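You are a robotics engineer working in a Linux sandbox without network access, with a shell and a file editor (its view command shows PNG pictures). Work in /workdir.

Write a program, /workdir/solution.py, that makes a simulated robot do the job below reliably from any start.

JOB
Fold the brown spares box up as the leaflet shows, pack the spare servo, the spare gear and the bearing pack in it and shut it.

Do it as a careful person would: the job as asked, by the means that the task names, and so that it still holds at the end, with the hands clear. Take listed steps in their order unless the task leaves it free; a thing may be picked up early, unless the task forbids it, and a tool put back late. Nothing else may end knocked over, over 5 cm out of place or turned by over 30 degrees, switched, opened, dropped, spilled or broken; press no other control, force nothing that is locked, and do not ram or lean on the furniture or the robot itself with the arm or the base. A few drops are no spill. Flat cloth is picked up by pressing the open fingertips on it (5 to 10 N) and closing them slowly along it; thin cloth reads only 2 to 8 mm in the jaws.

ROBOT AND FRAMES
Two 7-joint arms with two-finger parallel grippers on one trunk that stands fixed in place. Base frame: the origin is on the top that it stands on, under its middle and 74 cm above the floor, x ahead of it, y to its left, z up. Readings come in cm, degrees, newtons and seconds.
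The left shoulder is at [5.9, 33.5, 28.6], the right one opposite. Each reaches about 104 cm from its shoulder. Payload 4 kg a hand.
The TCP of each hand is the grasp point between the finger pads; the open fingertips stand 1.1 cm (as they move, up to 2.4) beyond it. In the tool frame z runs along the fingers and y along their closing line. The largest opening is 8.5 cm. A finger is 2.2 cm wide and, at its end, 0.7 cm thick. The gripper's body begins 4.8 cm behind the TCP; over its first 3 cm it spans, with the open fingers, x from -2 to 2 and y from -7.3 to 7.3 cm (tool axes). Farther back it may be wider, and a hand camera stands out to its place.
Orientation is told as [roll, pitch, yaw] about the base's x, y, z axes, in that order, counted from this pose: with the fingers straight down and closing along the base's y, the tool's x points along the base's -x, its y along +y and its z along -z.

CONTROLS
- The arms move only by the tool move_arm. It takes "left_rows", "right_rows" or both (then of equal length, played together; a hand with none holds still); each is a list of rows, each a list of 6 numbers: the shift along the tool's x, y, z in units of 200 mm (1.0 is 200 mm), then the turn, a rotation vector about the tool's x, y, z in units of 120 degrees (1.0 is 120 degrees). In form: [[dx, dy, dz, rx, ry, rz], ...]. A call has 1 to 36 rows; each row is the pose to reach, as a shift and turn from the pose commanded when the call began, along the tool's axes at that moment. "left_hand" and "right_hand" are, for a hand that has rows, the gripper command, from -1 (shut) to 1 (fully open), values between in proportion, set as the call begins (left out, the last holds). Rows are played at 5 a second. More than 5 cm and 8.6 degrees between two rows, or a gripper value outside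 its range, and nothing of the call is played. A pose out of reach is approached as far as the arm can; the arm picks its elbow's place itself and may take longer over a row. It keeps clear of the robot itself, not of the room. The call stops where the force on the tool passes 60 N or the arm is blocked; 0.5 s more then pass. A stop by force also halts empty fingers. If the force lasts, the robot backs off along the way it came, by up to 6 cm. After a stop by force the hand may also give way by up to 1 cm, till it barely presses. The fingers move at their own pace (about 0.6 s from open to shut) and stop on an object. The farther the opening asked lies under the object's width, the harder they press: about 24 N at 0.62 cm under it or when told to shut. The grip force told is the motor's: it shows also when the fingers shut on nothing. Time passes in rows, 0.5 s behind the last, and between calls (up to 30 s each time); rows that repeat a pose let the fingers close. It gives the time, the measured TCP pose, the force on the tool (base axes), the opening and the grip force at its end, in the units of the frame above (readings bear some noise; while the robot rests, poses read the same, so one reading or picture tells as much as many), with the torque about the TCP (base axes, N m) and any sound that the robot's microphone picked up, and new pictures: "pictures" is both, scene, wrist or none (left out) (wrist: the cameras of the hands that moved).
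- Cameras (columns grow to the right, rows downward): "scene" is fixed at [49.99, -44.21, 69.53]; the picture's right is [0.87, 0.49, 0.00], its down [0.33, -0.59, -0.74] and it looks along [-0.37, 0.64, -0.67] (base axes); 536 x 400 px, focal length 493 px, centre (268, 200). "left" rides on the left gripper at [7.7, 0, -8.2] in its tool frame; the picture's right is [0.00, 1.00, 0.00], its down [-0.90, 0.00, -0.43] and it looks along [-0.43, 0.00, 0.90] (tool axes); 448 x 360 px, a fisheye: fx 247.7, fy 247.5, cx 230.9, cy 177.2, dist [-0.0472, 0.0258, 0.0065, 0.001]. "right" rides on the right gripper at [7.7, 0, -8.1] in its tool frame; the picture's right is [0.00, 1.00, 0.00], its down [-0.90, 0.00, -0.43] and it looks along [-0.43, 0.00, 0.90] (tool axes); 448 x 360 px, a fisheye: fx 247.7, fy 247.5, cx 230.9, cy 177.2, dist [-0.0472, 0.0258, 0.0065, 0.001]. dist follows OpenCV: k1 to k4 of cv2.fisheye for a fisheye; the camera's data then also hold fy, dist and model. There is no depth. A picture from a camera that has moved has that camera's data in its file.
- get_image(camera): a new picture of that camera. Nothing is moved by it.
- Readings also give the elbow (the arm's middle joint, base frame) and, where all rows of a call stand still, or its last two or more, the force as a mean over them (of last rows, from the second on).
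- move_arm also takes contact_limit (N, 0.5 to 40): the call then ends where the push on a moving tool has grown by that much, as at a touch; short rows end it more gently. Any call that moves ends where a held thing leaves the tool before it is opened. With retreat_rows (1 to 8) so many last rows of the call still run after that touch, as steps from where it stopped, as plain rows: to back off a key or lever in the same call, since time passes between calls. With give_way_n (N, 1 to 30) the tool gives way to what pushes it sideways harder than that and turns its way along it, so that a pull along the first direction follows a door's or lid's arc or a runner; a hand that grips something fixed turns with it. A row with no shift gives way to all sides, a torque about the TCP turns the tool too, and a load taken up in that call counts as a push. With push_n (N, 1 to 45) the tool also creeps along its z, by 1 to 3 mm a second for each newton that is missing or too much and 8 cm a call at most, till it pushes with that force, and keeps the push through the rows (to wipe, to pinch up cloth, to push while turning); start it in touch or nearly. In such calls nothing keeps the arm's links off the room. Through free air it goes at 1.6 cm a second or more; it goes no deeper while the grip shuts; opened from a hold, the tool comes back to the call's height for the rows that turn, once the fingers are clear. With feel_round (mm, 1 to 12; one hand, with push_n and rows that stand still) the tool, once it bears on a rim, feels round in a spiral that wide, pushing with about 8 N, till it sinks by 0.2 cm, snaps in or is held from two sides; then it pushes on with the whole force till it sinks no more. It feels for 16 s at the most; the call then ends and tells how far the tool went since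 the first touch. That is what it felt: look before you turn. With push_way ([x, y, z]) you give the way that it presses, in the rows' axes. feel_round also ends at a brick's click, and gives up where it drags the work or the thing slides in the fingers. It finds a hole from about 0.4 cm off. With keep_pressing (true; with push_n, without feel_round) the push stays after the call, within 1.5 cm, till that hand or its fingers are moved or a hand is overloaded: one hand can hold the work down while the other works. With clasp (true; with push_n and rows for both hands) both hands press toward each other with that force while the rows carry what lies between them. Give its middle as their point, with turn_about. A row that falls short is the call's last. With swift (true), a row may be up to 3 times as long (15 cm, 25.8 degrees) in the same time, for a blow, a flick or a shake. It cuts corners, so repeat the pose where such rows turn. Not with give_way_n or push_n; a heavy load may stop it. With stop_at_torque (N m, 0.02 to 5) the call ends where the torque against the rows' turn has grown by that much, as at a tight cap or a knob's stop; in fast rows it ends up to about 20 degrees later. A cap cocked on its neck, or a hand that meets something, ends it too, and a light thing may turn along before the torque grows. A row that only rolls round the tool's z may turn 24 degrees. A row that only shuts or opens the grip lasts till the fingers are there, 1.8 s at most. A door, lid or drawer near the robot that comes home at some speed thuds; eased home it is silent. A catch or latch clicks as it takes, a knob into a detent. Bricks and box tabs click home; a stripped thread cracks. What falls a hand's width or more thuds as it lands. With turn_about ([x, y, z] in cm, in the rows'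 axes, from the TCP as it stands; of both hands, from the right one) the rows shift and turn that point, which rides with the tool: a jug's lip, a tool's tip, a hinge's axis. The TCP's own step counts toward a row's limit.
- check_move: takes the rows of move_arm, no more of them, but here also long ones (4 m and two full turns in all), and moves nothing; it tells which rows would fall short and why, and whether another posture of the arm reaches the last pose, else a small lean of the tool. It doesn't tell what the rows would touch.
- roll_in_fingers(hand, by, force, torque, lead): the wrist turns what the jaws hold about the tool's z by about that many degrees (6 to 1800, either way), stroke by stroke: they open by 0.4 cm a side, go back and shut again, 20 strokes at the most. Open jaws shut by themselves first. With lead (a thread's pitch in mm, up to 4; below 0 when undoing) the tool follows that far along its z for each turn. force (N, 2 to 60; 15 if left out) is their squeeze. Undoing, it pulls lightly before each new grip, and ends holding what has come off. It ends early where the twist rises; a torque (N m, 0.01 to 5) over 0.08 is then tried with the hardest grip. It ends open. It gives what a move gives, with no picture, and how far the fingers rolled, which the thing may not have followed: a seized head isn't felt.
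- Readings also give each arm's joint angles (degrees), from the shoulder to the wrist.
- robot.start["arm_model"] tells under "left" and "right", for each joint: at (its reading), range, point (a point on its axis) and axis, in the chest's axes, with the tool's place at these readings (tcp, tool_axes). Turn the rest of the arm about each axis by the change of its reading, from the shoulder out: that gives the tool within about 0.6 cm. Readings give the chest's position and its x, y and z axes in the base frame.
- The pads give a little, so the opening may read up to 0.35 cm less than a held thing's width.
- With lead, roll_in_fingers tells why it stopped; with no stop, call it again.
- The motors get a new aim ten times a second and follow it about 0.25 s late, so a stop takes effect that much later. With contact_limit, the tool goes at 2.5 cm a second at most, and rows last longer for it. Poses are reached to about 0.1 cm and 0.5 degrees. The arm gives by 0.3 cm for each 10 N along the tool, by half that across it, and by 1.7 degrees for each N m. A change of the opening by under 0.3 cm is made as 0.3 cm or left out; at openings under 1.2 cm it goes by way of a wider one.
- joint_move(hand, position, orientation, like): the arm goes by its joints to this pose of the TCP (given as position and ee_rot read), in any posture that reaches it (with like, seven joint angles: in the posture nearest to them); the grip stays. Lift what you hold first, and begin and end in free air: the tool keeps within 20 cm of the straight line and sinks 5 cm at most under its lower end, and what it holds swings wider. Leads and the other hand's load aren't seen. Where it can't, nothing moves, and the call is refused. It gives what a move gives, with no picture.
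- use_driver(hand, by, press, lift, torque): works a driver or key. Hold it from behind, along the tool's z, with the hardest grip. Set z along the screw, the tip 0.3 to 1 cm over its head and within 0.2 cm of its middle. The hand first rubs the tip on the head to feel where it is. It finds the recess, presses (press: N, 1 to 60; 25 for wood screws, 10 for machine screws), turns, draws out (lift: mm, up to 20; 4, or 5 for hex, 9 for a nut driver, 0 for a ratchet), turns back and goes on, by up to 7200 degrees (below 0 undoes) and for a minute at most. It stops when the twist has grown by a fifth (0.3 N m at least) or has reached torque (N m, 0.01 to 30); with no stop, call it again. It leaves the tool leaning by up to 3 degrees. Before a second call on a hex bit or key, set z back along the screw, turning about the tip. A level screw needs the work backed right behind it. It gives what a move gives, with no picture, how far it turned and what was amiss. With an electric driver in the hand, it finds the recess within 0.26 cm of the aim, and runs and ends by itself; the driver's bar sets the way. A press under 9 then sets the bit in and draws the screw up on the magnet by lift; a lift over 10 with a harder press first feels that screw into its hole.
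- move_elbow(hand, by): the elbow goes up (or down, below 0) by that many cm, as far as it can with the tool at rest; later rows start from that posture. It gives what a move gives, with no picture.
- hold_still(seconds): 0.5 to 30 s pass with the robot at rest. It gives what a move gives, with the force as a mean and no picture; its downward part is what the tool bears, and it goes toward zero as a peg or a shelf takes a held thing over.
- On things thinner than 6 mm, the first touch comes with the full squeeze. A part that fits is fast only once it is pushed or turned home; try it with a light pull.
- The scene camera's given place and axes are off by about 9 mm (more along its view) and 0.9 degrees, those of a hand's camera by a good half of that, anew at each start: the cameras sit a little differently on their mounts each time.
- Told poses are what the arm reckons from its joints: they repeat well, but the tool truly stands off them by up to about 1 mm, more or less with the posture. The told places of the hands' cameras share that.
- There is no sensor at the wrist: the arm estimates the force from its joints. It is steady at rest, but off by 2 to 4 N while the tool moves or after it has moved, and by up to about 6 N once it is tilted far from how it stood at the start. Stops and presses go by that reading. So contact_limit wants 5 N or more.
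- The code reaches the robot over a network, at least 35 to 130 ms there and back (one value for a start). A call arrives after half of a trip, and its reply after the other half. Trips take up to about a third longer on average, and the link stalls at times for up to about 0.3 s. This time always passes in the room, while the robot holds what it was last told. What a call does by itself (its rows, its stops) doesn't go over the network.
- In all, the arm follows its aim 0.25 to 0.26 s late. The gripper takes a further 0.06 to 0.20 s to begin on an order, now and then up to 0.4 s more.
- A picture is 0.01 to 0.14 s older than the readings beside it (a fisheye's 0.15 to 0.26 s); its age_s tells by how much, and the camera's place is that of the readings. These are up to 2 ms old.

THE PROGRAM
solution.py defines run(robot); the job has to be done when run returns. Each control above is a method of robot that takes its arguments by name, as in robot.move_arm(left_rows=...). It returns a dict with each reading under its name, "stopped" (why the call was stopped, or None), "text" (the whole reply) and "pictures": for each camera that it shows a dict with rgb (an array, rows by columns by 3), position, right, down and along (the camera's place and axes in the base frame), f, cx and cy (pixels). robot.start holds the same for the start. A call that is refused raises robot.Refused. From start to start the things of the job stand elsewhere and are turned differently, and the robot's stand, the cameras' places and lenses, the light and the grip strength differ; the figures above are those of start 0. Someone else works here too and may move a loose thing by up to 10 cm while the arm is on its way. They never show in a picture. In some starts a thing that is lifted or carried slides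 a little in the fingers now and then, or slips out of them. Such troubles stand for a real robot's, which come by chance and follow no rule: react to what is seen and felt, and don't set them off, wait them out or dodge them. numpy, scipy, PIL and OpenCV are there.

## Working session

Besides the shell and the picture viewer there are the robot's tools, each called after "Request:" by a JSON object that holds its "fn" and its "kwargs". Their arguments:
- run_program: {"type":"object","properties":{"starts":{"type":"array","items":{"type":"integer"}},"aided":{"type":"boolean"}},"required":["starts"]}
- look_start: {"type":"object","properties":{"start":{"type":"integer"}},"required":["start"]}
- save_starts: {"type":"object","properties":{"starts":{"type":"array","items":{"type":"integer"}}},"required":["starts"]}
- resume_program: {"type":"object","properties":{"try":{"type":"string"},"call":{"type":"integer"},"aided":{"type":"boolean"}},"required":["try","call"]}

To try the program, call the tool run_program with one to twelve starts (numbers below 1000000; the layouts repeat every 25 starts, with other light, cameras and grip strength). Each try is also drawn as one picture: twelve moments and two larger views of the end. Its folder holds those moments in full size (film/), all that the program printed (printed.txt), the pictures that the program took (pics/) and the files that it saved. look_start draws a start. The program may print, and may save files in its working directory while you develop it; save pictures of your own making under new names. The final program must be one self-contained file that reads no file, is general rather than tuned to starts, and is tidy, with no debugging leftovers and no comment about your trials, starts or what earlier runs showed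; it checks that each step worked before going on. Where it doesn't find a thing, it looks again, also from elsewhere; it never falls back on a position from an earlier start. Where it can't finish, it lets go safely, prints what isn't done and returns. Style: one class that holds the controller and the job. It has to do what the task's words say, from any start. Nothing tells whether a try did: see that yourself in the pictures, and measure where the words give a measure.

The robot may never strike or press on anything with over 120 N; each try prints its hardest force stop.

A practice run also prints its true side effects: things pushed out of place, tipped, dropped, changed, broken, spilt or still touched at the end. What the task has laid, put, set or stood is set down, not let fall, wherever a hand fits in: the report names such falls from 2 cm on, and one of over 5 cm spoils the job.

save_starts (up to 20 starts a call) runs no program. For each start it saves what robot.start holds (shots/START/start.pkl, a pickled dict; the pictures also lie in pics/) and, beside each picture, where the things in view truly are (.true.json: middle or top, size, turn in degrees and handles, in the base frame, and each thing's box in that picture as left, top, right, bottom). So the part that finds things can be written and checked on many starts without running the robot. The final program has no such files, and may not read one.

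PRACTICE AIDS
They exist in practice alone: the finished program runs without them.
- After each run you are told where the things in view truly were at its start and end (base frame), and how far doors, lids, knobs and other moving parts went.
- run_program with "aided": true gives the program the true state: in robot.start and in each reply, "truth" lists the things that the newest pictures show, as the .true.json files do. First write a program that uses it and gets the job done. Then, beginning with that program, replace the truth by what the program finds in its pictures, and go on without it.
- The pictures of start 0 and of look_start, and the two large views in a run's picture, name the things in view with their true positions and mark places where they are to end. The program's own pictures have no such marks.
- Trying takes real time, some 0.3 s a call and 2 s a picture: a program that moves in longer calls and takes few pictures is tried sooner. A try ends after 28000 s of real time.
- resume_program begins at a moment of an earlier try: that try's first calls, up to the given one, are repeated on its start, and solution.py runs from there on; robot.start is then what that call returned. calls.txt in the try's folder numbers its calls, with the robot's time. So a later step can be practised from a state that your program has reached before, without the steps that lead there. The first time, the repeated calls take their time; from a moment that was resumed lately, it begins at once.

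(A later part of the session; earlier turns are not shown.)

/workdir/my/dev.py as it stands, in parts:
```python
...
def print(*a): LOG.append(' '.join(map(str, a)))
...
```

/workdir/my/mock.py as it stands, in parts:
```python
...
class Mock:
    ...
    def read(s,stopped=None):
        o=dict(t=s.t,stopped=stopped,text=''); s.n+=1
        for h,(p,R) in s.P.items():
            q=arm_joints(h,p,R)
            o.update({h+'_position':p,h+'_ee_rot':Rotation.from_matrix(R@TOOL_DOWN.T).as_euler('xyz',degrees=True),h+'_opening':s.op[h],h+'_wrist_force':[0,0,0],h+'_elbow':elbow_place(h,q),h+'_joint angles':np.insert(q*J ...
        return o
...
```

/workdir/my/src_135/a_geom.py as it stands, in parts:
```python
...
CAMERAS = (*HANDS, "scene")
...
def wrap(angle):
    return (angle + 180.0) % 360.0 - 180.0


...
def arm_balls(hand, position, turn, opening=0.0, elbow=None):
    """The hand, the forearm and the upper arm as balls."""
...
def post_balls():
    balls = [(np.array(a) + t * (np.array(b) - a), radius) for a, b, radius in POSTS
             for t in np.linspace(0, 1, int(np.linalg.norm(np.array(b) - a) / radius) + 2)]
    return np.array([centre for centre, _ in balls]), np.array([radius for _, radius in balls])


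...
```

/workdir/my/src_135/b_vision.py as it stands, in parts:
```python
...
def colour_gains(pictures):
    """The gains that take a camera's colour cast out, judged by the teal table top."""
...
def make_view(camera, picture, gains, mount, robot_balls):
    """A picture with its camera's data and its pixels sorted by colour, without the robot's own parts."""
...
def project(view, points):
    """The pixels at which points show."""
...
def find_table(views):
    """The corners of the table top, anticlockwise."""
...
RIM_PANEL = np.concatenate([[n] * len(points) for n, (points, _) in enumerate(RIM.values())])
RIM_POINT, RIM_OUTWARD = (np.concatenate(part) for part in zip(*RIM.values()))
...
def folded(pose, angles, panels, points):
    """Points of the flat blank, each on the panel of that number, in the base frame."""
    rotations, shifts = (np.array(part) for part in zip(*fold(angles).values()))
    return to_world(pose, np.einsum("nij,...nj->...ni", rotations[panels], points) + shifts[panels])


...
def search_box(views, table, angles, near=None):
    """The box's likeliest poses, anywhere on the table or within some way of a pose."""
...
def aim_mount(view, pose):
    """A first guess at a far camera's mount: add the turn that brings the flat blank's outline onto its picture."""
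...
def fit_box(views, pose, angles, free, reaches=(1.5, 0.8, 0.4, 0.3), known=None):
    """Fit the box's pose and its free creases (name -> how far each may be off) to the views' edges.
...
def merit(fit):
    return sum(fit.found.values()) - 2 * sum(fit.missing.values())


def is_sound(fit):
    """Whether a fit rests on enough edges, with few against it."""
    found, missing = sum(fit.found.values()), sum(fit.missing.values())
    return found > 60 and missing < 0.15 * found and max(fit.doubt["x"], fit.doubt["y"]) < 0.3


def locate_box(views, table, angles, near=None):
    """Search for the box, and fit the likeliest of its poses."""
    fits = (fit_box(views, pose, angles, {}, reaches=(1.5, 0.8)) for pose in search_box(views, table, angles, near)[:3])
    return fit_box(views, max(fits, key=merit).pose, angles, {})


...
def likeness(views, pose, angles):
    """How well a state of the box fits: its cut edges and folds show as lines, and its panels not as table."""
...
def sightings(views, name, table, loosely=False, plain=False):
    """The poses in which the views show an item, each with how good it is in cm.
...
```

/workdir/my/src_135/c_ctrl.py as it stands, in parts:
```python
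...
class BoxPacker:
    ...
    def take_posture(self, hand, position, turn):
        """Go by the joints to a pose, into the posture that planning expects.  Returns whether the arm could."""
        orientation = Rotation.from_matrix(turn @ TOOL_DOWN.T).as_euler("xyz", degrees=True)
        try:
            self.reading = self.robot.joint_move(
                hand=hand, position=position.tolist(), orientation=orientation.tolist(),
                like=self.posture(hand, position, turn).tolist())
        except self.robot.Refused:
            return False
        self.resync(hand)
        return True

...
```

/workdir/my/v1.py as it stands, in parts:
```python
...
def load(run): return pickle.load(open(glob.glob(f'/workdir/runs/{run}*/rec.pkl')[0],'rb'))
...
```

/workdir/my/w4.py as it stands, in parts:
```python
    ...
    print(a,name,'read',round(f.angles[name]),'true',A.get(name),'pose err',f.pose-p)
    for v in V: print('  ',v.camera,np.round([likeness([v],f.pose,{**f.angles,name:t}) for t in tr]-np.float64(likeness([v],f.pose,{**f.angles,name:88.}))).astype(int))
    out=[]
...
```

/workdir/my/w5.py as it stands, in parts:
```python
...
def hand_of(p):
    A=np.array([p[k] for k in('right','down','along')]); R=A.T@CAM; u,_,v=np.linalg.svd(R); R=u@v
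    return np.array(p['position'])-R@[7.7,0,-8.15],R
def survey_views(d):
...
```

```bash
cd /workdir && sed -n 330,483p src/b_vision.py; sed -n 278,323p src/a_geom.py; sed -n 1,80p src/b_moves.py
```

```text
def merit(fit):
    return sum(fit.found.values()) - 2 * sum(fit.missing.values())


def is_sound(fit):
    """Whether a fit rests on enough edges, with few against it."""
    found, missing = sum(fit.found.values()), sum(fit.missing.values())
    return found > 60 and missing < 0.15 * found and max(fit.doubt["x"], fit.doubt["y"]) < 0.3


def locate_box(views, table, angles, near=None):
    """Search for the box, and fit the likeliest of its poses."""
    fits = (fit_box(views, pose, angles, {}, reaches=(1.5, 0.8)) for pose in search_box(views, table, angles, near)[:3])
    return fit_box(views, max(fits, key=merit).pose, angles, {})


def in_sight(view, pose, angles, points):
    """Whether no panel stands between the camera and each point."""
    eye, local = to_local(pose, view.position), to_local(pose, points)
    clear = np.ones(len(points), bool)
    for name, (rot, shift) in fold(angles).items():
        a, b = ((place - shift) @ rot - CARD / 2 * Z for place in (local, eye))
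        hit = (a + (b - a) * (a[:, 2] / (a[:, 2] - b[2]))[:, None])[:, :2]
        within = (hit > np.min(PANELS[name][3], 0)) & (hit < np.max(PANELS[name][3], 0))
        clear &= ~(within.all(1) & (a[:, 2] * np.sign(b[2]) < -0.1))
    return clear


def likeness(views, pose, angles):
    """How well a state of the box fits: its cut edges and folds show as lines, and its panels not as table."""
    marked = np.array([angles.get(name, 0.0) > 30 for name in PANELS] + [True])[RIM_CREASE]
    edge, ahead, within, above = (folded(pose, angles, RIM_PANEL, RIM_POINT + CARD / 2 * Z + step)
                                  for step in (0.0, 0.1 * np.cross(Z, RIM_OUTWARD), -0.6 * RIM_OUTWARD, Z))
    score = 0.0
    for view in views:
        pixels = project(view, edge)
        normals = unit((project(view, ahead) - pixels)[:, ::-1] * [1, -1])
        span = 0.5 + CARD * view.focal[0] / np.linalg.norm(edge - view.position, axis=-1)
        line = pixels + np.linspace(-1, 1, 9)[:, None, None] * span[:, None] * normals
        seen = marked & (sample(~view.hidden, line).min(0) > 0.9) & in_sight(view, pose, angles, edge)
        contrast = np.minimum(np.ptp(sample(view.shade, line), axis=0) / 0.2, 1.0)
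        # The edge of a panel that is seen edge-on shares its line with the crease.
        facing = np.where(RIM_CREASE < 0, np.abs(dot(above - edge, unit(edge - view.position))), 1.0)
        bare = sample(view.colours["table"], project(view, within))
        score += 2.0 * (seen * np.minimum(contrast - 0.6, 1.5 * facing) - bare).sum()
    return score


def read_creases(views, pose, guess, names):
    """Turn the named creases one by one to where they fit best; unseen ones stay as guessed."""
    angles = dict(guess)
    for name in names + names[:-1]:
        trials = np.arange(-44.0 if "ear" in name else -6.0, 125.0, 2.0)
        scores = np.array([likeness(views, pose, {**angles, name: a}) for a in trials])
        scores -= 0.25 * np.minimum(np.abs(trials - guess.get(name, 0.0)), 30.0)
        angles[name] = float(trials[np.argmax(np.convolve(scores - scores.min(), [1, 2, 3, 2, 1], "same"))])
    return angles


def read_box(views, guesses, names, near, table=None):
    """The box's likeliest state, from guesses at its creases; with the table given, its pose is searched for."""
    fits = []
    for guess in guesses:
        pose = near if table is None else locate_box(views, table, guess, near).pose
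        # The crease under a half-raised lid gives a little whenever the box is handled.
        soft = [name for name in ("floor", "back wall") if 0.0 < guess.get(name, 0.0) < 70.0]
        for _ in range(4):
            fit = fit_box(views, pose, guess, dict.fromkeys(soft, 3.0))
            if np.abs(fit.pose - pose) @ [1.0, 1.0, 0.2] < 0.6:
                break
            pose, guess = fit.pose, fit.angles
        if names:
            angles = read_creases(views, fit.pose, fit.angles, names)
            fit = fit_box(views, fit.pose, angles, dict.fromkeys(soft + names, 3.0))
        fits.append(fit)
    return max(fits, key=lambda fit: likeness(views, fit.pose, fit.angles) + 8.0 * (fit is fits[0]))


def item_corners(name, plain):
    """The corners of the coloured part of an item, or of all of a servo that is plain, without its label."""
    length, width, heights = ITEMS[name].patch
    if name == "spare gear":
        ring = heading(np.arange(0.0, 360.0, 15.0))[:, :2] * length / 2
    elif plain:
        ring, heights = _mirrored(SERVO_OUTLINE), [0.0, ITEM_HEIGHT]
    else:
        ring = _mirrored([(length / 2, -width / 2), (length / 2, width / 2)])
    return np.array([[x, y, z] for z in heights for x, y in ring])


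def patches(view, name, plain):
    """The outlines of the patches that have an item's colour; those of a plain servo are dark and not teal."""
    light, warm, _ = view.chroma
    masks = [view.colours[name]]
    if plain:
        masks = [(light < level * np.where(warm > -0.04, 1.0, 0.6)) & ~view.hidden for level in DARK_LEVELS]
    for mask in masks:
        closed = cv2.morphologyEx(mask.astype(np.uint8), cv2.MORPH_CLOSE, np.ones((3, 3), np.uint8))
        yield from (contour for contour in cv2.findContours(closed, cv2.RETR_LIST, cv2.CHAIN_APPROX_NONE)[0]
                    if len(contour) > 5 and cv2.contourArea(contour, oriented=True) <= 0)


def stands_out(view, name, plain, contour):
    """Whether a patch is more than shaded card or a shadow: vivid or, for a plain servo, grey or black."""
    blob = cv2.drawContours(np.zeros(view.hidden.shape, np.uint8), [contour], 0, 1, -1)
    if not plain:
        return view.vivid[name][(blob > 0) & view.colours[name]].mean() >= 0.35
    light, warm, yellow = view.chroma
    near, far = (cv2.dilate(blob, np.ones((size, size), np.uint8)) for size in (3, 9))
    inner, ring = blob > 0, (far > near) & ~view.hidden
    hollow = cv2.contourArea(contour) < 0.75 * cv2.contourArea(cv2.convexHull(contour))
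    if hollow or not ring.any() or (view.colours["table"] | view.colours["card"])[ring].mean() < 0.4:
        return False
    contrast = np.percentile(light[ring], 30) / np.percentile(light[inner], 70)
    grey = -0.07 < np.median(warm[inner]) < 0.15 and np.median(yellow[inner]) < 0.12
    on_table = view.colours["table"][ring].mean() > 0.8 and np.median(warm[inner]) > -0.03
    return contrast > 1.15 or on_table if grey else contrast > 1.6 and np.median(light[inner]) < 100


def sightings(views, name, table, loosely=False, plain=False):
    """The poses in which the views show an item, each with how good it is in cm.

    Taken loosely, the item may lie any way up or partly under the robot.  A plain servo shows no label.
    """
    directions, corners = heading(np.arange(0.0, 360.0, 15.0))[:, :2], item_corners(name, plain)
    footprint, height = np.ptp(corners[:, :2], axis=0).prod(), corners[:, 2].max()
    for view in views:
        shrouded = cv2.dilate(view.hidden.astype(np.uint8), np.ones((5, 5), np.uint8))
        for contour in patches(view, name, plain):
            pixels = contour[:, 0].astype(float)
            top = unproject(view, pixels, height)
            distance = np.linalg.norm(top.mean(0) - view.position)
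            area = cv2.contourArea(cv2.convexHull(top[:, :2].astype(np.float32))) / footprint
            cut = pixels.min() < 1 or (pixels > view.size - 2).any()
            covered = sample(shrouded, pixels).mean() > 0.2 + 0.25 * loosely
            astray = distance > 2.6 * (view.position[2] - 1.0) or inside(table, top.mean(0)) < -1.0 * loosely
            if cut or covered or astray or not 0.4 < area < 3.0 or not stands_out(view, name, plain, contour):
                continue
            extent = (pixels @ directions.T).max(0)
            bounded = sample(shrouded, pixels[(pixels @ directions.T).argmax(0)]) < 0.5
            scale = view.focal[0] / distance

            def errors(values):
                beyond = (project(view, to_world(values[:3], corners)) @ directions.T).max(0) + values[3] - extent
                return np.append(np.where(bounded | (beyond < 0), 1.0, 0.1) * beyond, values[3])

            result = min((least_squares(errors, [*top.mean(0)[:2], yaw, 0.0], x_scale=[1, 1, 20, 1], max_nfev=15)
                          for yaw in range(0, 360 if plain else 180, 60)), key=lambda r: r.cost)
            misfit = np.sqrt(np.mean(result.fun ** 2))
            doubt = (misfit + (1.5 if view.camera == "scene" else 0.8)) / scale / max(bounded.mean(), 0.1)
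            if doubt < 0.8 if loosely else misfit < 0.7 + 0.12 * scale:
                yield result.x[:3], doubt
    upper = elbow + np.linspace(0.16, 0.64, 4)[:, None] * (SHOULDER[hand] - elbow)
    return np.concatenate([centres, fore, upper], -2), np.concatenate([radii, [4.8] * 4, [6.0], [5.2] * 4])


def post_balls():
    balls = [(np.array(a) + t * (np.array(b) - a), radius) for a, b, radius in POSTS
             for t in np.linspace(0, 1, int(np.linalg.norm(np.array(b) - a) / radius) + 2)]
    return np.array([centre for centre, _ in balls]), np.array([radius for _, radius in balls])


def ball_gap(a, b):
    """The least gap between two sets of balls; leading axes broadcast."""
    square = dot(a[0], a[0])[..., :, None] + dot(b[0], b[0])[..., None, :] - 2 * a[0] @ np.swapaxes(b[0], -1, -2)
    return (np.sqrt(np.abs(square)) - a[1][:, None] - b[1]).min((-1, -2))


def arms_gap(a, b):
    """The gap between the two arms' balls; the controller keeps the thick links farther off than the hands."""
    return ball_gap(*((centres, radii + 1.0 * (radii > 4.5)) for centres, radii in (a, b)))


def leaflet_distance(pose, points):
    """Distance to the leaflet, an easel that faces along its -y."""
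    x, y, z = np.moveaxis(to_local(pose, points), -1, 0)
    before = (EASEL_SLOPE * z - y - 9.65) / np.hypot(1.0, EASEL_SLOPE)
    outside = np.stack([np.abs(x) - 21.0, np.maximum(np.maximum(y - 9.65, z - 26.5), before)], -1)
    return np.linalg.norm(np.maximum(outside, 0.0), axis=-1) + np.minimum(outside.max(-1), 0.0)


def room_distances(leaflet, walls):
    """How far each cell over GROUND is from the leaflet, the walls and the robot's posts.

    The lowest level leaves the posts out, since flat card can lie under them.
    """
    levels = []
    for z in range(80):
        points = GROUND + z * Z
        gaps = [leaflet_distance(leaflet, points), *((points - point) @ inward for point, inward in walls)]
        gaps += [segment_distance(points, a, b) - radius for a, b, radius in POSTS if z]
        levels.append(np.min(gaps, 0).astype(np.float32))
    return np.stack(levels, -1)


def shortfall(value, wanted, least):
    """A cost that grows as a margin falls under what is wanted, and is infinite under the least."""
    return np.where(value < least, np.inf, 6.0 * np.clip((wanted - value) / (wanted - least), 0.0, 1.0) ** 2)


# ------------------------------------------------------------------------- strokes of one hand
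def make_stroke(turns, places, states, cost, openings=0.0, samples=None, touching=FINGER_BALLS + 2,
                margin=(0.8, -0.3), presses=False):
    """One movement in a thing's own frame, in those variants that keep the hand off the card.

    places[i, j] and turns[i, j] are the tool's pose for variant i at point j, and states[j] the
    creases there.  The hand's first `touching` balls are meant to meet the card; `margin` is what
    the others should keep, and must keep.  Planning looks at the points listed in `samples`, and
    wants a stiff posture for a hand that `presses` hard.
    """
    openings = np.broadcast_to(openings, len(states))
    turns = np.broadcast_to(turns if turns.ndim == 4 else turns[:, None], places.shape + (3,))
    gaps = []
    for j, state in enumerate(states):
        centres, radii = hand_balls(places[:, j], turns[:, j], openings[j])
        gaps.append((card_distance(centres[:, touching:], state) - radii[touching:]).min(-1))
    cost = cost + shortfall(np.min(gaps, 0), *margin)
    keep = np.isfinite(cost)
    if samples is None:
        samples = [0, 0, *np.linspace(1, len(states) - 1, 5).astype(int)]
    return SimpleNamespace(turns=turns[keep], places=places[keep], cost=cost[keep], states=states,
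                           openings=openings, samples=samples, presses=presses)


def leanings(cameras, tilts, leans):
    """Every combination as tool orientations, with its tilt."""
    combos = np.array([(camera, tilt, lean) for camera in cameras for tilt in tilts
                       for lean in (leans if tilt else leans[:1])], float)
    return tool_turn(*combos.T), combos[:, 1]


def on_tips(turns, tips, length=TIP):
    """The TCP's places for each orientation, such that the lowest corner of the fingertips is level with tips."""
    sag = 1.1 * np.abs(turns[:, 2, 0]) + 0.6 * np.abs(turns[:, 2, 1])
    return tips + (sag[:, None] * Z - length * turns[..., 2])[:, None]


def finger_reach(turns, normal):
    """How far the shut fingertips stand out from their axis along a direction."""
    x, y = np.abs(turns[..., 0] @ normal), np.abs(turns[..., 1] @ normal)
    return np.maximum(1.1 * x + 0.6 * y, 0.6 * x + 1.1 * y)


def hold_stroke(states, spots):
    """Press the shut fingers on one of some spots of a flat panel.

    Where the states have the box tipped, the fingers first lay the raised lid flat, along its arc.
    """
    rise = states[0].get("floor", 0.0)
    turns, tilts = leanings(range(0, 360, 30 if rise else 60), [0, 20, 35], range(0, 360, 45))
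    if rise:
        slopes = np.linspace(60.0, 15.0, 7)
        lead = [{**states[0], "floor": max(rise - slope, 0.0)} for slope in slopes]
        ways = [[on_panel({"back wall": slope}, "lid", x, y, CARD) for slope in slopes] for x, y in spots]
    else:
        lead, ways = [states[0]] * 2, [[(x, y, CARD + z) for z in (6.0, 3.0)] for x, y in spots]
    places = [on_tips(turns, np.array(way + [(x, y, CARD)] * len(states))) for way, (x, y) in zip(ways, spots)]
    return make_stroke(np.tile(turns, (len(spots), 1, 1)), np.concatenate(places), lead + states,
                       np.tile(0.04 * np.abs(tilts - 15), len(spots)), samples=[0, -1],
                       touching=FINGER_BALLS if rise else 0, margin=(2.0, 0.6), presses=True)


def crease_stroke(angles, name):
    """Lift a flat panel by its edge with the shut fingers and swing it over.

    The fingers are aimed inside the edge's arc, so that they bear on the edge and friction lifts it.
    """
    hinge, length, top = CREASES[name]
    outward = PANELS[name][2]
    azimuth = azimuth_of(outward)
    turns, tilts = leanings([azimuth, azimuth + 180], [0, 12, 24, 33], [azimuth + 90, azimuth - 90])
    swing = np.array([0, 0, 0, *np.arange(0.0, 15.0, 2.5), *np.arange(15.0, top, 5.0), top])
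    radius = length - np.interp(swing, [0, 30, 75], [0.6, 0.75, 1.0])
    skin = np.interp(swing, [45, 90], [0.0, CARD / 2])
    sin, cos = np.sin(np.radians(swing)), np.cos(np.radians(swing))
    out = np.concatenate([[length + EDGE_GAP] * 2, radius * cos + skin * sin]) + 1.1
    up = np.concatenate([[6.0, 0.0], radius * sin + skin * (1 - cos)])
    tips = np.array([*hinge, 0.0]) + out[:, None] * outward + up[:, None] * Z
```

```bash
cd /workdir && ls runs/135_start7004/pics | head -30; cat runs/135_start7004/pics/$(ls runs/135_start7004/pics | grep json | sed -n 1p); echo; ls runs | wc -l; ls runs | tail -70 | tr '\n' ' '; ls my | tail -30 | tr '\n' ' '; du -sh runs; ls shots | wc -l
```

```text
000_left.json
000_left.png
000_right.json
000_right.png
000_scene.json
000_scene.png
005_left.json
005_left.png
006_right.json
006_right.png
012_left.json
012_left.png
013_right.json
013_right.png
014_scene.json
014_scene.png
023_right.json
023_right.png
042_left.json
042_left.png
043_right.json
043_right.png
044_scene.json
044_scene.png
051_left.json
051_left.png
052_right.json
052_right.png
053_scene.json
053_scene.png
{"position": [37.57, -8.55, 35.28], "right": [0.0014, 1.0, -0.0004], "down": [0.9034, -0.0011, 0.4288], "along": [0.4288, -0.0009, -0.9034], "f": 247.7, "cx": 230.9, "cy": 177.2, "fy": 247.5, "dist": [-0.0472, 0.0258, 0.0065, 0.001], "model": "fisheye", "age_s": 0.222}
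270
116_start601139 116_start66110 116_start731001 116_start77741 116_start870020 116_start918205 118_start870020 119_start5000 119_start5026 119_start5053 119_start5081 119_start5109 119_start5136 119_start5164 119_start5191 119_start5218 119_start5245 119_start5274 119_start5298 120_start5245 121_start5245 122_start5245 123_start408 124_start408 125_start408 126_start6000 126_start6001 126_start6002 126_start6003 126_start6006 126_start6007 126_start6011 126_start6014 126_start6016 126_start6018 126_start6020 126_start6023 127_start6006 128_start6006 129_start6002 130_start6002 131_start6023 132_start6004 132_start6005 132_start6008 132_start6009 132_start6010 132_start6012 132_start6013 132_start6015 132_start6017 132_start6019 132_start6021 132_start6022 133_start6008 134_start6019 135_start7002 135_start7004 135_start7005 135_start7008 135_start7009 135_start7012 135_start7014 135_start7015 135_start7019 135_start7022 135_start7023 135_start7024 136_start7002 136_start7004 w3_a_1.pkl w3s.py w4.py w5.py w6.py w7.py w8.py world.pkl x1.py x2.py x3.py x4.py x5.py x6.py x7.py x8.py x9.py y1.py y2.py y3.py y4.py z1.py z2.py z3.py z4.py z5.py z6.py z7.py z8.py z9.py 8.0G	runs
83
```

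```bash
cd /workdir && ls -t my/*.py | head -30 | tr '\n' ' '; grep -l "pics/" my/*.py | tr '\n' ' '; cat my/lib0.py | head -40; cat my/mont.py; ls runs/135_start7004/pics | grep true | head; df -h /workdir | tail -1
```

```text
my/v23.py my/v22.py my/v21.py my/v20.py my/v19.py my/z9.py my/v18.py my/v17.py my/t_wing.py my/dev.py my/z7.py my/mock.py my/z8.py my/t_steps.py my/z6.py my/ev_plain.py my/dbg_item.py my/solution_119.py my/z5.py my/z4.py my/z3.py my/fin.py my/solution_110.py my/z2.py my/w8.py my/w7.py my/w6.py my/w5.py my/z1.py my/y4.py my/dbg_item.py my/fin.py my/lay.py my/mont.py my/off.py my/tile.py my/v8.py my/w2.py my/w5.py my/w6.py import numpy as np, cv2, pickle
from scipy.spatial.transform import Rotation as Rot, Slerp
R0 = np.diag([-1.0, 1.0, -1.0])
def unit(v):
    v=np.asarray(v,float); return v/np.linalg.norm(v)
def rpy(a): return Rot.from_euler('xyz', a, degrees=True).as_matrix() @ R0
def to_rpy(R): return Rot.from_matrix(R @ R0.T).as_euler('xyz', degrees=True)
def frame(z, y):
    z=unit(z); y=np.asarray(y,float); y=unit(y-z*(y@z)); return np.column_stack([np.cross(y,z),y,z])
def rays(pic, uv):
    uv=np.asarray(uv,float).reshape(-1,2)
    x=(uv[:,0]-pic['cx'])/pic['f']; y=(uv[:,1]-pic['cy'])/pic.get('fy',pic['f'])
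    if pic.get('model')=='fisheye':
        k=pic['dist']; rd=np.hypot(x,y); th=rd.copy()
        for _ in range(8):
            t2=th*th; th=rd/(1+t2*(k[0]+t2*(k[1]+t2*(k[2]+t2*k[3]))))
        s=np.sin(th)/np.maximum(rd,1e-9); d=np.column_stack([x*s,y*s,np.cos(th)])
    else: d=np.column_stack([x,y,np.ones_like(x)]); d/=np.linalg.norm(d,axis=1)[:,None]
    return d@np.array([pic['right'],pic['down'],pic['along']])
def on_plane(pic, uv, z=0.0):
    d=rays(pic,uv); p=np.asarray(pic['position']); return p+d*((z-p[2])/d[:,2])[:,None]
def project(pic, P):
    P=np.asarray(P,float); c=(P-np.asarray(pic['position']))@np.array([pic['right'],pic['down'],pic['along']]).T
    if pic.get('model')=='fisheye':
        k=pic['dist']; r=np.hypot(c[...,0],c[...,1]); th=np.arctan2(r,c[...,2]); t2=th*th
        s=th*(1+t2*(k[0]+t2*(k[1]+t2*(k[2]+t2*k[3]))))/np.maximum(r,1e-9)
    else: s=1/np.maximum(c[...,2],1e-6)
    return np.stack([pic['cx']+pic['f']*c[...,0]*s, pic['cy']+pic.get('fy',pic['f'])*c[...,1]*s],-1)
CAM_P=np.array([7.7,0,-8.15]); CAM_A=unit([-0.43,0,0.90])
def cam_pose(pos, along, right):
    a=unit(along); r=np.asarray(right,float); r=unit(r-a*(r@a)); d=np.cross(a,r)
    C=np.column_stack([r,d,a]); Ct=np.column_stack([[0,1,0],np.cross(CAM_A,[0,1,0]),CAM_A])
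    R=C@Ct.T
    return np.asarray(pos)-R@CAM_P, R
class Base:
    def __init__(s, robot):
        s.r=robot; s.last=robot.start
        s.p={h:np.array(robot.start[h+'_position']) for h in('left','right')}
        s.R={h:rpy(robot.start[h+'_ee_rot']) for h in('left','right')}
    def rows(s,h,poses):
import sys,cv2,numpy as np,glob
# usage: mont.py run names... -> my/m.png
run=sys.argv[1]; ims=[]
for n in sys.argv[2:]:
    for f in sorted(glob.glob(f'runs/{run}*/pics/{n}*.png')):
        im=cv2.imread(f); im=cv2.resize(im,(600,480)); cv2.putText(im,f.split('/')[-1],(5,20),0,0.7,(0,255,255),2); ims.append(im)
c=min(3,len(ims))
while len(ims)%c: ims.append(np.zeros_like(ims[0]))
cv2.imwrite('my/m.png',np.vstack([np.hstack(ims[i:i+c]) for i in range(0,len(ims),c)]))
/dev/vda        252G  9.6G   72G  12% /
```

```bash
cd /workdir && cat my/lay.py | head -30; ls shots/104; ls shots/104/pics; head -c 600 shots/104/pics/*scene.true.json; echo; cat my/w5.py | head -30
```

```text
import json,glob,pickle,numpy as np
for s in range(25):
    T={}
    for f in glob.glob(f'shots/{s}/pics/*.true.json'):
        for t in json.load(open(f))['things']: T[t['name']]=t
    d=pickle.load(open(f'shots/{s}/start.pkl','rb'))
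    b=T['brown spares box']
    lid=T.get('brown spares box lid')
    print(s,'box',b['centre'],b['size'],b['yaw'],'lid',lid and lid['centre'][:2],'|',*[(n[:9],T[n]['centre'][:2],T[n]['size'],T[n]['yaw']) for n in ('spare servo','spare gear','bearing pack') if n in T], d['chest position'], d['arm_model']['left']['point'][0],d['arm_model']['right']['point'][0])
    if s==3: print(list(T))
pics
start.pkl
000_left.json
000_left.png
000_left.true.json
000_right.json
000_right.png
000_right.true.json
000_scene.json
000_scene.png
000_scene.true.json
{"time_s": 0.0, "things": [{"name": "brown spares box", "centre": [24.6, -30.2, 0.2], "size": [19.3, 15.3, 0.3], "yaw": -15.0, "tilt": 0, "foot_top_z": [0.0, 0.3], "box": [255, 168, 318, 230]}, {"name": "spare servo", "centre": [23.5, -64.4, 1.0], "size": [5.4, 4.2, 2.0], "yaw": 106.0, "tilt": 0, "foot_top_z": [0.0, 2.0]}, {"name": "brown spares box inside", "top": [24.6, -30.0, 0.3], "size": [16.6, 11.6], "yaw": -15.0}, {"name": "spare gear", "centre": [-0.6, -61.9, 1.0], "size": [5.1, 5.1, 2.0], "yaw": 177.0, "tilt": 0, "foot_top_z": [0.0, 2.0], "box": [405, 207, 424, 223]}, {"name": "bearin
import glob,json,pickle,sys,re,os
src=''.join(open(f).read() for f in sorted(glob.glob('/workdir/src/*.py'))); exec(src)
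CAM=np.array([[0,1,0],[-0.902,0,-0.432],[-0.432,0,0.902]])
def pic(f):
    d=json.load(open(f[:-4]+'.json')); d['rgb']=cv2.imread(f)[...,::-1]; return d
def hand_of(p):
    A=np.array([p[k] for k in('right','down','along')]); R=A.T@CAM; u,_,v=np.linalg.svd(R); R=u@v
    return np.array(p['position'])-R@[7.7,0,-8.15],R
def survey_views(d):
    fs=sorted(glob.glob(d+'/pics/*.png'))[:8]; P=[(f[-9:-4].strip('_0123456789'),pic(f)) for f in fs]
    P=[({'ight':'right'}.get(c,c),p) for c,p in P]
    shots=[]
    for grp in (P[:3],P[3:5],P[5:8]):
        B=[post_balls()]+[arm_balls(c,*hand_of(p),8.5) for c,p in grp if c!='scene']
        balls=[np.concatenate(x) for x in zip(*B)]
        shots+=[(c,p,balls) for c,p in grp]
    G={c:colour_gains([p for n,p,_ in shots if n==c]) for c in CAMERAS}
    return [make_view(c,p,G[c],np.zeros(6),b) for c,p,b in shots],shots
```

```bash
cd /workdir && cat > my/s20.py <<'F'
exec(open('/workdir/my/w5.py').read())
np.set_printoptions(suppress=True, precision=1, linewidth=200)
TR={}
for s in range(25):
    for f in glob.glob(f'shots/{s}/pics/*.true.json'):
        for t in json.load(open(f))['things']:
            if t['name']=='brown spares box': TR[s]=np.array([*t['centre'][:2],t['yaw']])
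def desc(fit,tr): return f"{fit.pose} err {np.abs(wrap(fit.pose-tr))@[1,1,.2]:.1f} found {sum(fit.found.values())} miss {sum(fit.missing.values())} e {fit.error:.2f}"
if __name__=='__main__':
    d='runs/135_start7004'; views,shots=survey_views(d); table=find_table(views); tr=TR[4]
    for p in search_box(views,table,{})[:5]:
        fit=fit_box(views,p,{}, {},reaches=(1.5,0.8)); print(p,desc(fit,tr))
        for v in views:
            if v.camera=='scene': aim_mount(v,fit.pose)
        f2=fit_box(views,fit.pose,{}, {},known={c:np.zeros(6) for c in CAMERAS}); print('    cal',desc(f2,tr),is_sound(f2),round(likeness(views,f2.pose,{})),{v.camera:v.mount for v in views})
        for v in views: v.mount=np.zeros(6)
    ims=[]
    fit=locate_box(views,table,{})
    for v,(c,p,b) in zip(views,shots):
        im=p['rgb'][...,::-1].copy()
        for pose,col in ((fit.pose,(0,0,255)),(tr,(0,255,0))):
            for q in project(v,folded(pose,{},RIM_PANEL,RIM_POINT)).astype(int): 
                if abs(q).max()<1000: cv2.circle(im,tuple(map(int,q)),0,col,-1)
        ims.append(cv2.resize(im,(448,360)))
    cv2.imwrite('my/m.png',np.vstack([np.hstack(ims[:4]),np.hstack(ims[4:])]))
F
python my/s20.py
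```

```text
[ 24. -31. -12.] [ 24.3 -30.8 -14.6] err 1.0 found 494 miss 110 e 1.42
    cal [ 24.7 -30.1 -14.9] err 0.2 found 728 miss 0 e 0.14 True 675 {'left': array([ 0.1,  0.5, -0.4,  0.2, -0.1, -0.9]), 'right': array([ 0.5,  0.4,  0.7,  0.2, -0.8, -0.3]), 'scene': array([ 0.1,  0.1,  0.5,  0.1, -0.4, -0.1])}
[ 28. -19. 168.] [ 28.5 -18.6 165.7] err 51.4 found 458 miss 81 e 1.38
    cal [ 28.8 -18.  165.6] err 52.3 found 556 miss 28 e 0.43 True -604 {'left': array([ 0.2,  0.1, -0.3, -0.1, -0.2, -0.2]), 'right': array([ 0.4,  0.5,  0.9, -0.1, -0.9, -0.1]), 'scene': array([ 0. , -0. ,  3.8,  0.2, -0.4,  1.2])}
[ 24. -31. -36.] [ 24.3 -30.8 -35.3] err 5.0 found 190 miss 70 e 1.42
    cal [ 24.5 -30.6 -35.5] err 4.6 found 210 miss 86 e 0.64 False -1249 {'left': array([ 0. ,  0.1,  0.2,  0.1, -0.5,  0.1]), 'right': array([ 0.1,  0. , -0.1,  0. , -0.1,  0. ]), 'scene': array([ 0.1,  0.1,  0.2,  0.4, -0.2, -3.9])}
[ 30. -19. 144.] [ 29.8 -18.8 145.8] err 48.7 found 190 miss 106 e 1.38
    cal [ 29.7 -18.5 148.8] err 49.6 found 247 miss 84 e 0.80 False -1242 {'left': array([ 0.2,  0.4, -0. ,  0.1, -0.2, -0.1]), 'right': array([ 0.3, -0. ,  0.2,  0.2, -0. ,  0.2]), 'scene': array([ 0. , -0. , -0.1,  0.2, -0.5, -1.3])}
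[ 28. -31.  12.] [ 28.  -30.6  11.7] err 9.2 found 223 miss 231 e 1.32
    cal [ 28.  -30.3  11.4] err 8.8 found 190 miss 247 e 0.73 False -2073 {'left': array([-0. , -0.1,  0.3,  0. , -0. , -0.2]), 'right': array([-0.1, -0. ,  0.2,  0. ,  0.2,  0. ]), 'scene': array([-0.1,  0.1, -0.6, -0.2,  0.5,  0.4])}
```

View /workdir/my/m.png

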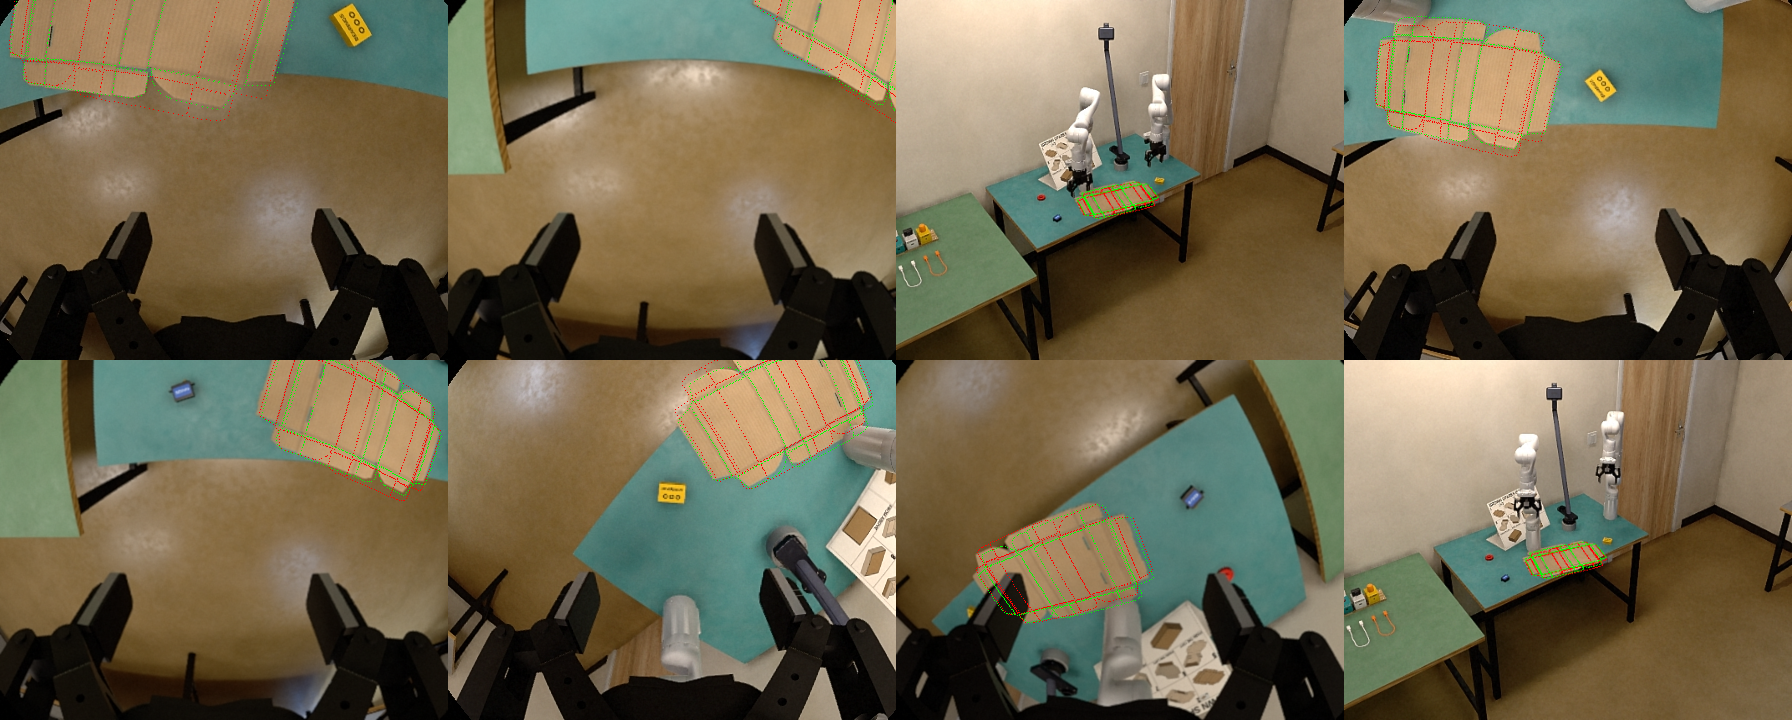

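```bash
cd /workdir && cat > my/s21.py <<'F'
exec(open('/workdir/my/s20.py').read().split("if __name__")[0])
import time
seen={}
for d in sorted(glob.glob('runs/*_start*')):
    fs=[os.path.basename(f)[4:-4] for f in sorted(glob.glob(d+'/pics/*.png'))[:8]]
    first=open(d+'/calls.txt').read(200).split('\n')[:6] if os.path.exists(d+'/calls.txt') else []
    if fs==['left','right','scene','left','right','left','right','scene'] and len(first)>5 and 'joint_move' in first[5] and first[0].startswith('1 '):
        seen.setdefault(int(d.split('start')[1]),d)
print(len(seen))
part=int(sys.argv[1])
for s,d in sorted(seen.items())[part::2]:
    views,shots=survey_views(d); table=find_table(views); tr=TR[s%25]
    if table is None: print(s,'no table'); continue
    out=[]
    for p in search_box(views,table,{})[:3]:
        fit=fit_box(views,p,{}, {},reaches=(1.5,0.8))
        for v in views:
            if v.camera=='scene': aim_mount(v,fit.pose)
        f2=fit_box(views,fit.pose,{}, {},known={c:np.zeros(6) for c in CAMERAS})
        out.append((round(np.abs(wrap(f2.pose-tr))@[1,1,.2],1),int(merit(fit)),int(merit(f2)),int(sum(f2.missing.values())),round(float(f2.error),2),round(likeness(views,f2.pose,{})),is_sound(f2)))
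        for v in views: v.mount=np.zeros(6)
    print(s,*[str(o).replace('np.float64','').replace('np.','') for o in out],flush=True)
F
(OMP_NUM_THREADS=1 python my/s21.py 0 > my/o1.txt 2>&1 &) ; (OMP_NUM_THREADS=1 python my/s21.py 1 > my/o2.txt 2>&1 &) ; sed -n 860,1031p runs/135_start7002/calls.txt | awk '{printf "%s:%s:%s ", $1, $2, substr($4,1,6)}'; ls runs/135_start7002/pics/*.png | tail -40 | xargs -n1 basename | tr '\n' ' '
```

```text
860:1483.2:move_a 861:1484.1:move_e 862:1484.8:move_a 863:1485.9:hold_s 864:1485.9:get_im 865:1488.4:move_a 866:1489.3:move_e 867:1490.0:move_a 868:1491.1:hold_s 869:1491.2:get_im 870:1492.7:move_a 871:1493.6:move_e 872:1494.3:move_a 873:1495.4:hold_s 874:1495.4:get_im 875:1497.0:move_a 876:1497.9:move_e 877:1498.7:move_a 878:1499.8:hold_s 879:1499.8:get_im 880:1502.4:move_a 881:1503.2:move_e 882:1504.0:move_a 883:1505.1:hold_s 884:1505.1:get_im 885:1508.1:move_a 886:1508.9:move_e 887:1509.7:move_a 888:1510.7:hold_s 889:1510.8:get_im 890:1513.2:move_a 891:1514.1:move_e 892:1515.0:move_a 893:1516.0:hold_s 894:1516.1:get_im 895:1518.5:move_a 896:1519.3:move_e 897:1520.1:move_a 898:1521.2:hold_s 899:1521.2:get_im 900:1524.4:move_a 901:1525.3:move_e 902:1526.0:move_a 903:1527.1:hold_s 904:1527.1:get_im 905:1529.6:move_a 906:1530.5:move_e 907:1531.2:move_a 908:1532.3:hold_s 909:1532.3:get_im 910:1533.2:move_a 911:1534.0:move_e 912:1534.8:move_a 913:1535.8:hold_s 914:1535.9:get_im 915:1537.5:move_a 916:1538.3:move_e 917:1539.1:move_a 918:1540.1:hold_s 919:1540.2:get_im 920:1542.8:move_a 921:1543.6:move_e 922:1545.1:move_a 923:1546.2:hold_s 924:1546.2:get_im 925:1548.6:move_a 926:1549.5:move_e 927:1550.2:move_a 928:1551.3:hold_s 929:1551.3:get_im 930:1554.5:move_a 931:1555.4:move_e 932:1556.9:move_a 933:1558.0:hold_s 934:1558.0:get_im 935:1560.5:move_a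 936:1561.3:move_e 937:1562.1:move_a 938:1563.2:hold_s 939:1563.2:get_im 940:1566.6:move_a 941:1567.4:move_e 942:1568.2:move_a 943:1569.3:hold_s 944:1569.3:get_im 945:1572.5:move_a 946:1573.4:move_e 947:1574.9:move_a 948:1575.9:hold_s 949:1576.0:get_im 950:1576.8:move_a 951:1578.1:joint_ 952:1579.0:move_e 953:1579.7:move_a 954:1580.8:hold_s 955:1580.8:get_im 956:1582.4:move_a 957:1583.3:move_e 958:1584.0:move_a 959:1585.1:hold_s 960:1585.2:get_im 961:1587.7:move_a 962:1588.6:move_e 963:1590.1:move_a 964:1591.1:hold_s 965:1591.2:get_im 966:1593.5:move_a 967:1594.4:move_e 968:1595.2:move_e 969:1596.0:move_a 970:1597.1:hold_s 971:1597.1:get_im 972:1598.0:move_e 973:1600.5:move_a 974:1601.4:move_e 975:1602.2:move_a 976:1603.2:hold_s 977:1603.3:get_im 978:1605.7:move_a 979:1606.5:move_e 980:1607.3:move_a 981:1608.3:hold_s 982:1608.4:get_im 983:1611.6:move_a 984:1612.5:move_e 985:1613.2:move_a 986:1614.3:hold_s 987:1614.3:get_im 988:1616.9:move_a 989:1617.8:move_e 990:1618.5:move_a 991:1619.6:hold_s 992:1619.7:get_im 993:1620.6:move_a 994:1621.5:move_e 995:1622.2:move_a 996:1623.3:hold_s 997:1623.4:get_im 998:1625.0:move_a 999:1625.8:move_e 1000:1626.6:move_a 1001:1627.6:hold_s 1002:1627.7:get_im 1003:1630.2:move_a 1004:1631.1:move_e 1005:1632.6:move_a 1006:1633.7:hold_s 1007:1633.7:get_im 1008:1635.9:move_a 1009:1636.8:move_e 1010:1637.6:move_e 1011:1638.4:move_a 1012:1639.4:hold_s 1013:1639.5:get_im 1014:1640.4:move_e 1015:1642.9:move_a 1016:1643.8:move_e 1017:1644.5:move_a 1018:1645.6:hold_s 1019:1645.6:get_im 1020:1648.0:move_a 1021:1648.9:move_e 1022:1649.6:move_a 1023:1650.7:hold_s 1024:1650.7:get_im 1025:1654.1:move_a 1026:1654.9:move_e 1027:1655.7:move_a 1028:1656.8:hold_s 1029:1656.8:get_im 1030:1657.6:move_a 1031:1658.4:move_a 794_right.png 795_scene.png 803_left.png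 804_right.png 805_scene.png 814_left.png 830_left.png 831_right.png 832_scene.png 839_left.png 856_left.png 857_right.png 858_scene.png 864_left.png 870_left.png 875_left.png 880_left.png 885_left.png 890_left.png 895_left.png 900_left.png 905_left.png 910_left.png 915_left.png 920_left.png 926_left.png 931_left.png 936_left.png 941_left.png 946_left.png 951_left.png 956_left.png 961_left.png 966_left.png 971_left.png 976_left.png 981_left.png 986_left.png 992_left.png 997_left.png 
```

```bash
cd /workdir && python my/mont.py 135_start7002 858 864 870 875 880 885 && cat runs/135_start7002/pics/864_left.json | head -c 200; echo; cat runs/135_start7002/pics/870_left.json | head -c 200; echo; cat runs/135_start7002/pics/875_left.json | head -c 200
```

```text
{"position": [45.74, 45.88, 17.79], "right": [-0.0027, -1.0, -0.0064], "down": [-0.9014, -0.0003, 0.4329], "along": [-0.4329, 0.0069, -0.9014], "f": 247.7, "cx": 230.9, "cy": 177.2, "fy": 247.5, "dist
{"position": [35.61, 55.44, 15.82], "right": [0.9385, 0.3454, 0.0031], "down": [0.2615, -0.7163, 0.6469], "along": [0.2258, -0.6063, -0.7626], "f": 247.7, "cx": 230.9, "cy": 177.2, "fy": 247.5, "dist"
{"position": [42.44, 45.3, 38.04], "right": [0.4955, -0.8686, -0.0005], "down": [-0.7835, -0.4471, 0.4317], "along": [-0.3752, -0.2135, -0.902], "f": 247.7, "cx": 230.9, "cy": 177.2, "fy": 247.5, "dis
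```

View /workdir/my/m.png

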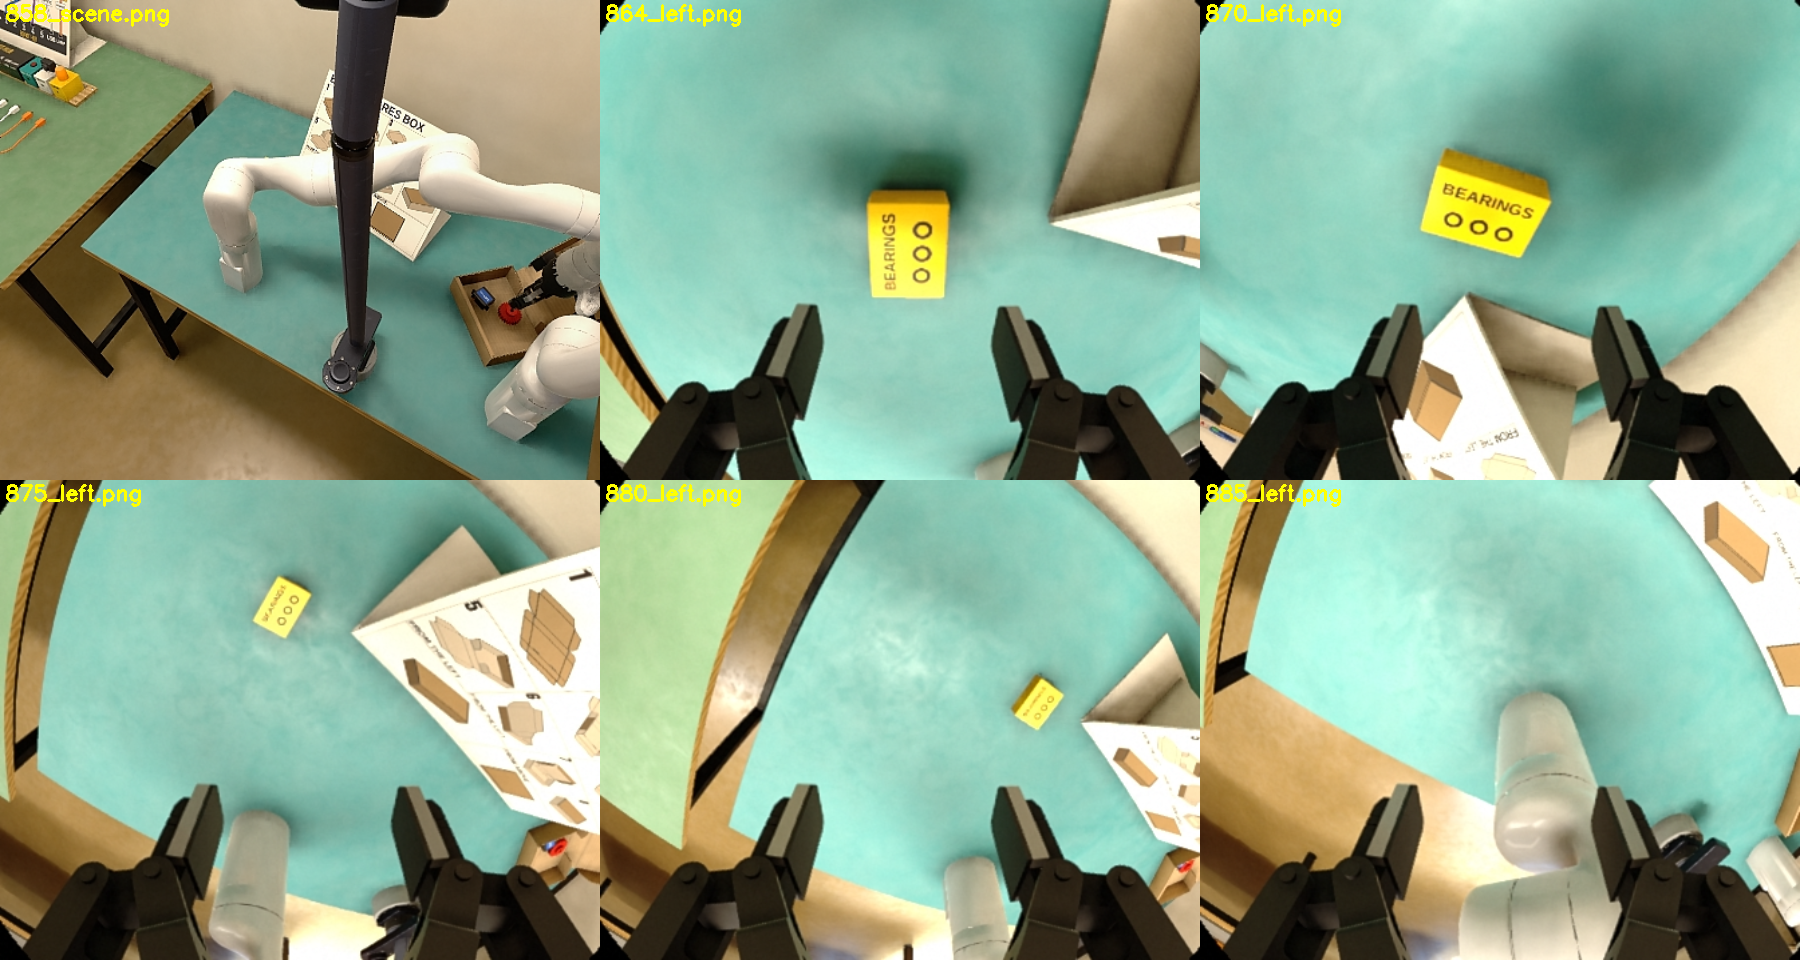

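```bash
cd /workdir && cat > my/s22.py <<'F'
exec(open('/workdir/my/s20.py').read().split("if __name__")[0])
np.set_printoptions(precision=3)
d='runs/135_start7002'; views,shots=survey_views(d); table=find_table(views)
G={c:colour_gains([p for n,p,_ in shots if n==c]) for c in CAMERAS}; print(G)
ims=[]
for n in (864,870,875,880,890,895):
    p=pic(f'{d}/pics/{n}_left.png'); B=[np.concatenate(x) for x in zip(post_balls(),arm_balls('left',*hand_of(p),6.5))]
    v=make_view('left',p,G['left'],np.zeros(6),B); q=project(v,np.array([37.8,46,2.1])).round().astype(int)
    sl=np.s_[max(q[1]-6,0):q[1]+7,max(q[0]-6,0):q[0]+7]
    if v.hidden[sl].size: print(n,np.percentile(p['rgb'][sl].reshape(-1,3),80,axis=0),[np.percentile(c[sl],[20,50,80]) for c in v.chroma], v.colours['bearing pack'][sl].mean())
    print('   ',list(sightings([v],'bearing pack',table)),list(sightings([v],'bearing pack',table,loosely=True)))
    im=p['rgb'][...,::-1].copy(); im[v.colours['bearing pack']]=(255,0,255); ims.append(im)
cv2.imwrite('my/m.png',np.vstack([np.hstack(ims[:3]),np.hstack(ims[3:])]))
F
python my/s22.py; cat my/o1.txt my/o2.txt | wc -l
```

```text
{'left': array([0.977, 1.   , 1.001]), 'right': array([0.972, 1.   , 1.032]), 'scene': array([0.979, 1.   , 1.008])}
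864 [255. 255.  78.] [array([574.724, 584.103, 597.001]), array([-0.01 , -0.009,  0.002]), array([0.281, 0.309, 0.337])] 0.1301775147928994
    [] [(array([ 38.475,  46.096, 109.63 ]), np.float64(0.41039326890501776))]
870 [255.  239.4  40.4] [array([394.823, 518.869, 523.337]), array([0.018, 0.037, 0.082]), array([0.31 , 0.374, 0.432])] 0.6568047337278107
    [] []
875 [255. 255. 130.] [array([545.163, 635.915, 650.385]), array([-0.008, -0.002,  0.015]), array([0.189, 0.197, 0.206])] 0.047337278106508875
    [] []
880 [255. 255. 108.] [array([567.573, 611.623, 628.274]), array([-0.007,  0.   ,  0.022]), array([0.234, 0.241, 0.25 ])] 0.21301775147928995
    [] []
890 [255.  239.2 125.8] [array([118.055, 430.824, 601.924]), array([0.012, 0.034, 0.126]), array([0.067, 0.154, 0.198])] 0.13609467455621302
    [] []
895 [255. 255. 129.] [array([600.133, 632.2  , 650.559]), array([-0.008, -0.005,  0.004]), array([0.196, 0.213, 0.228])] 0.0650887573964497
    [] []
8
```

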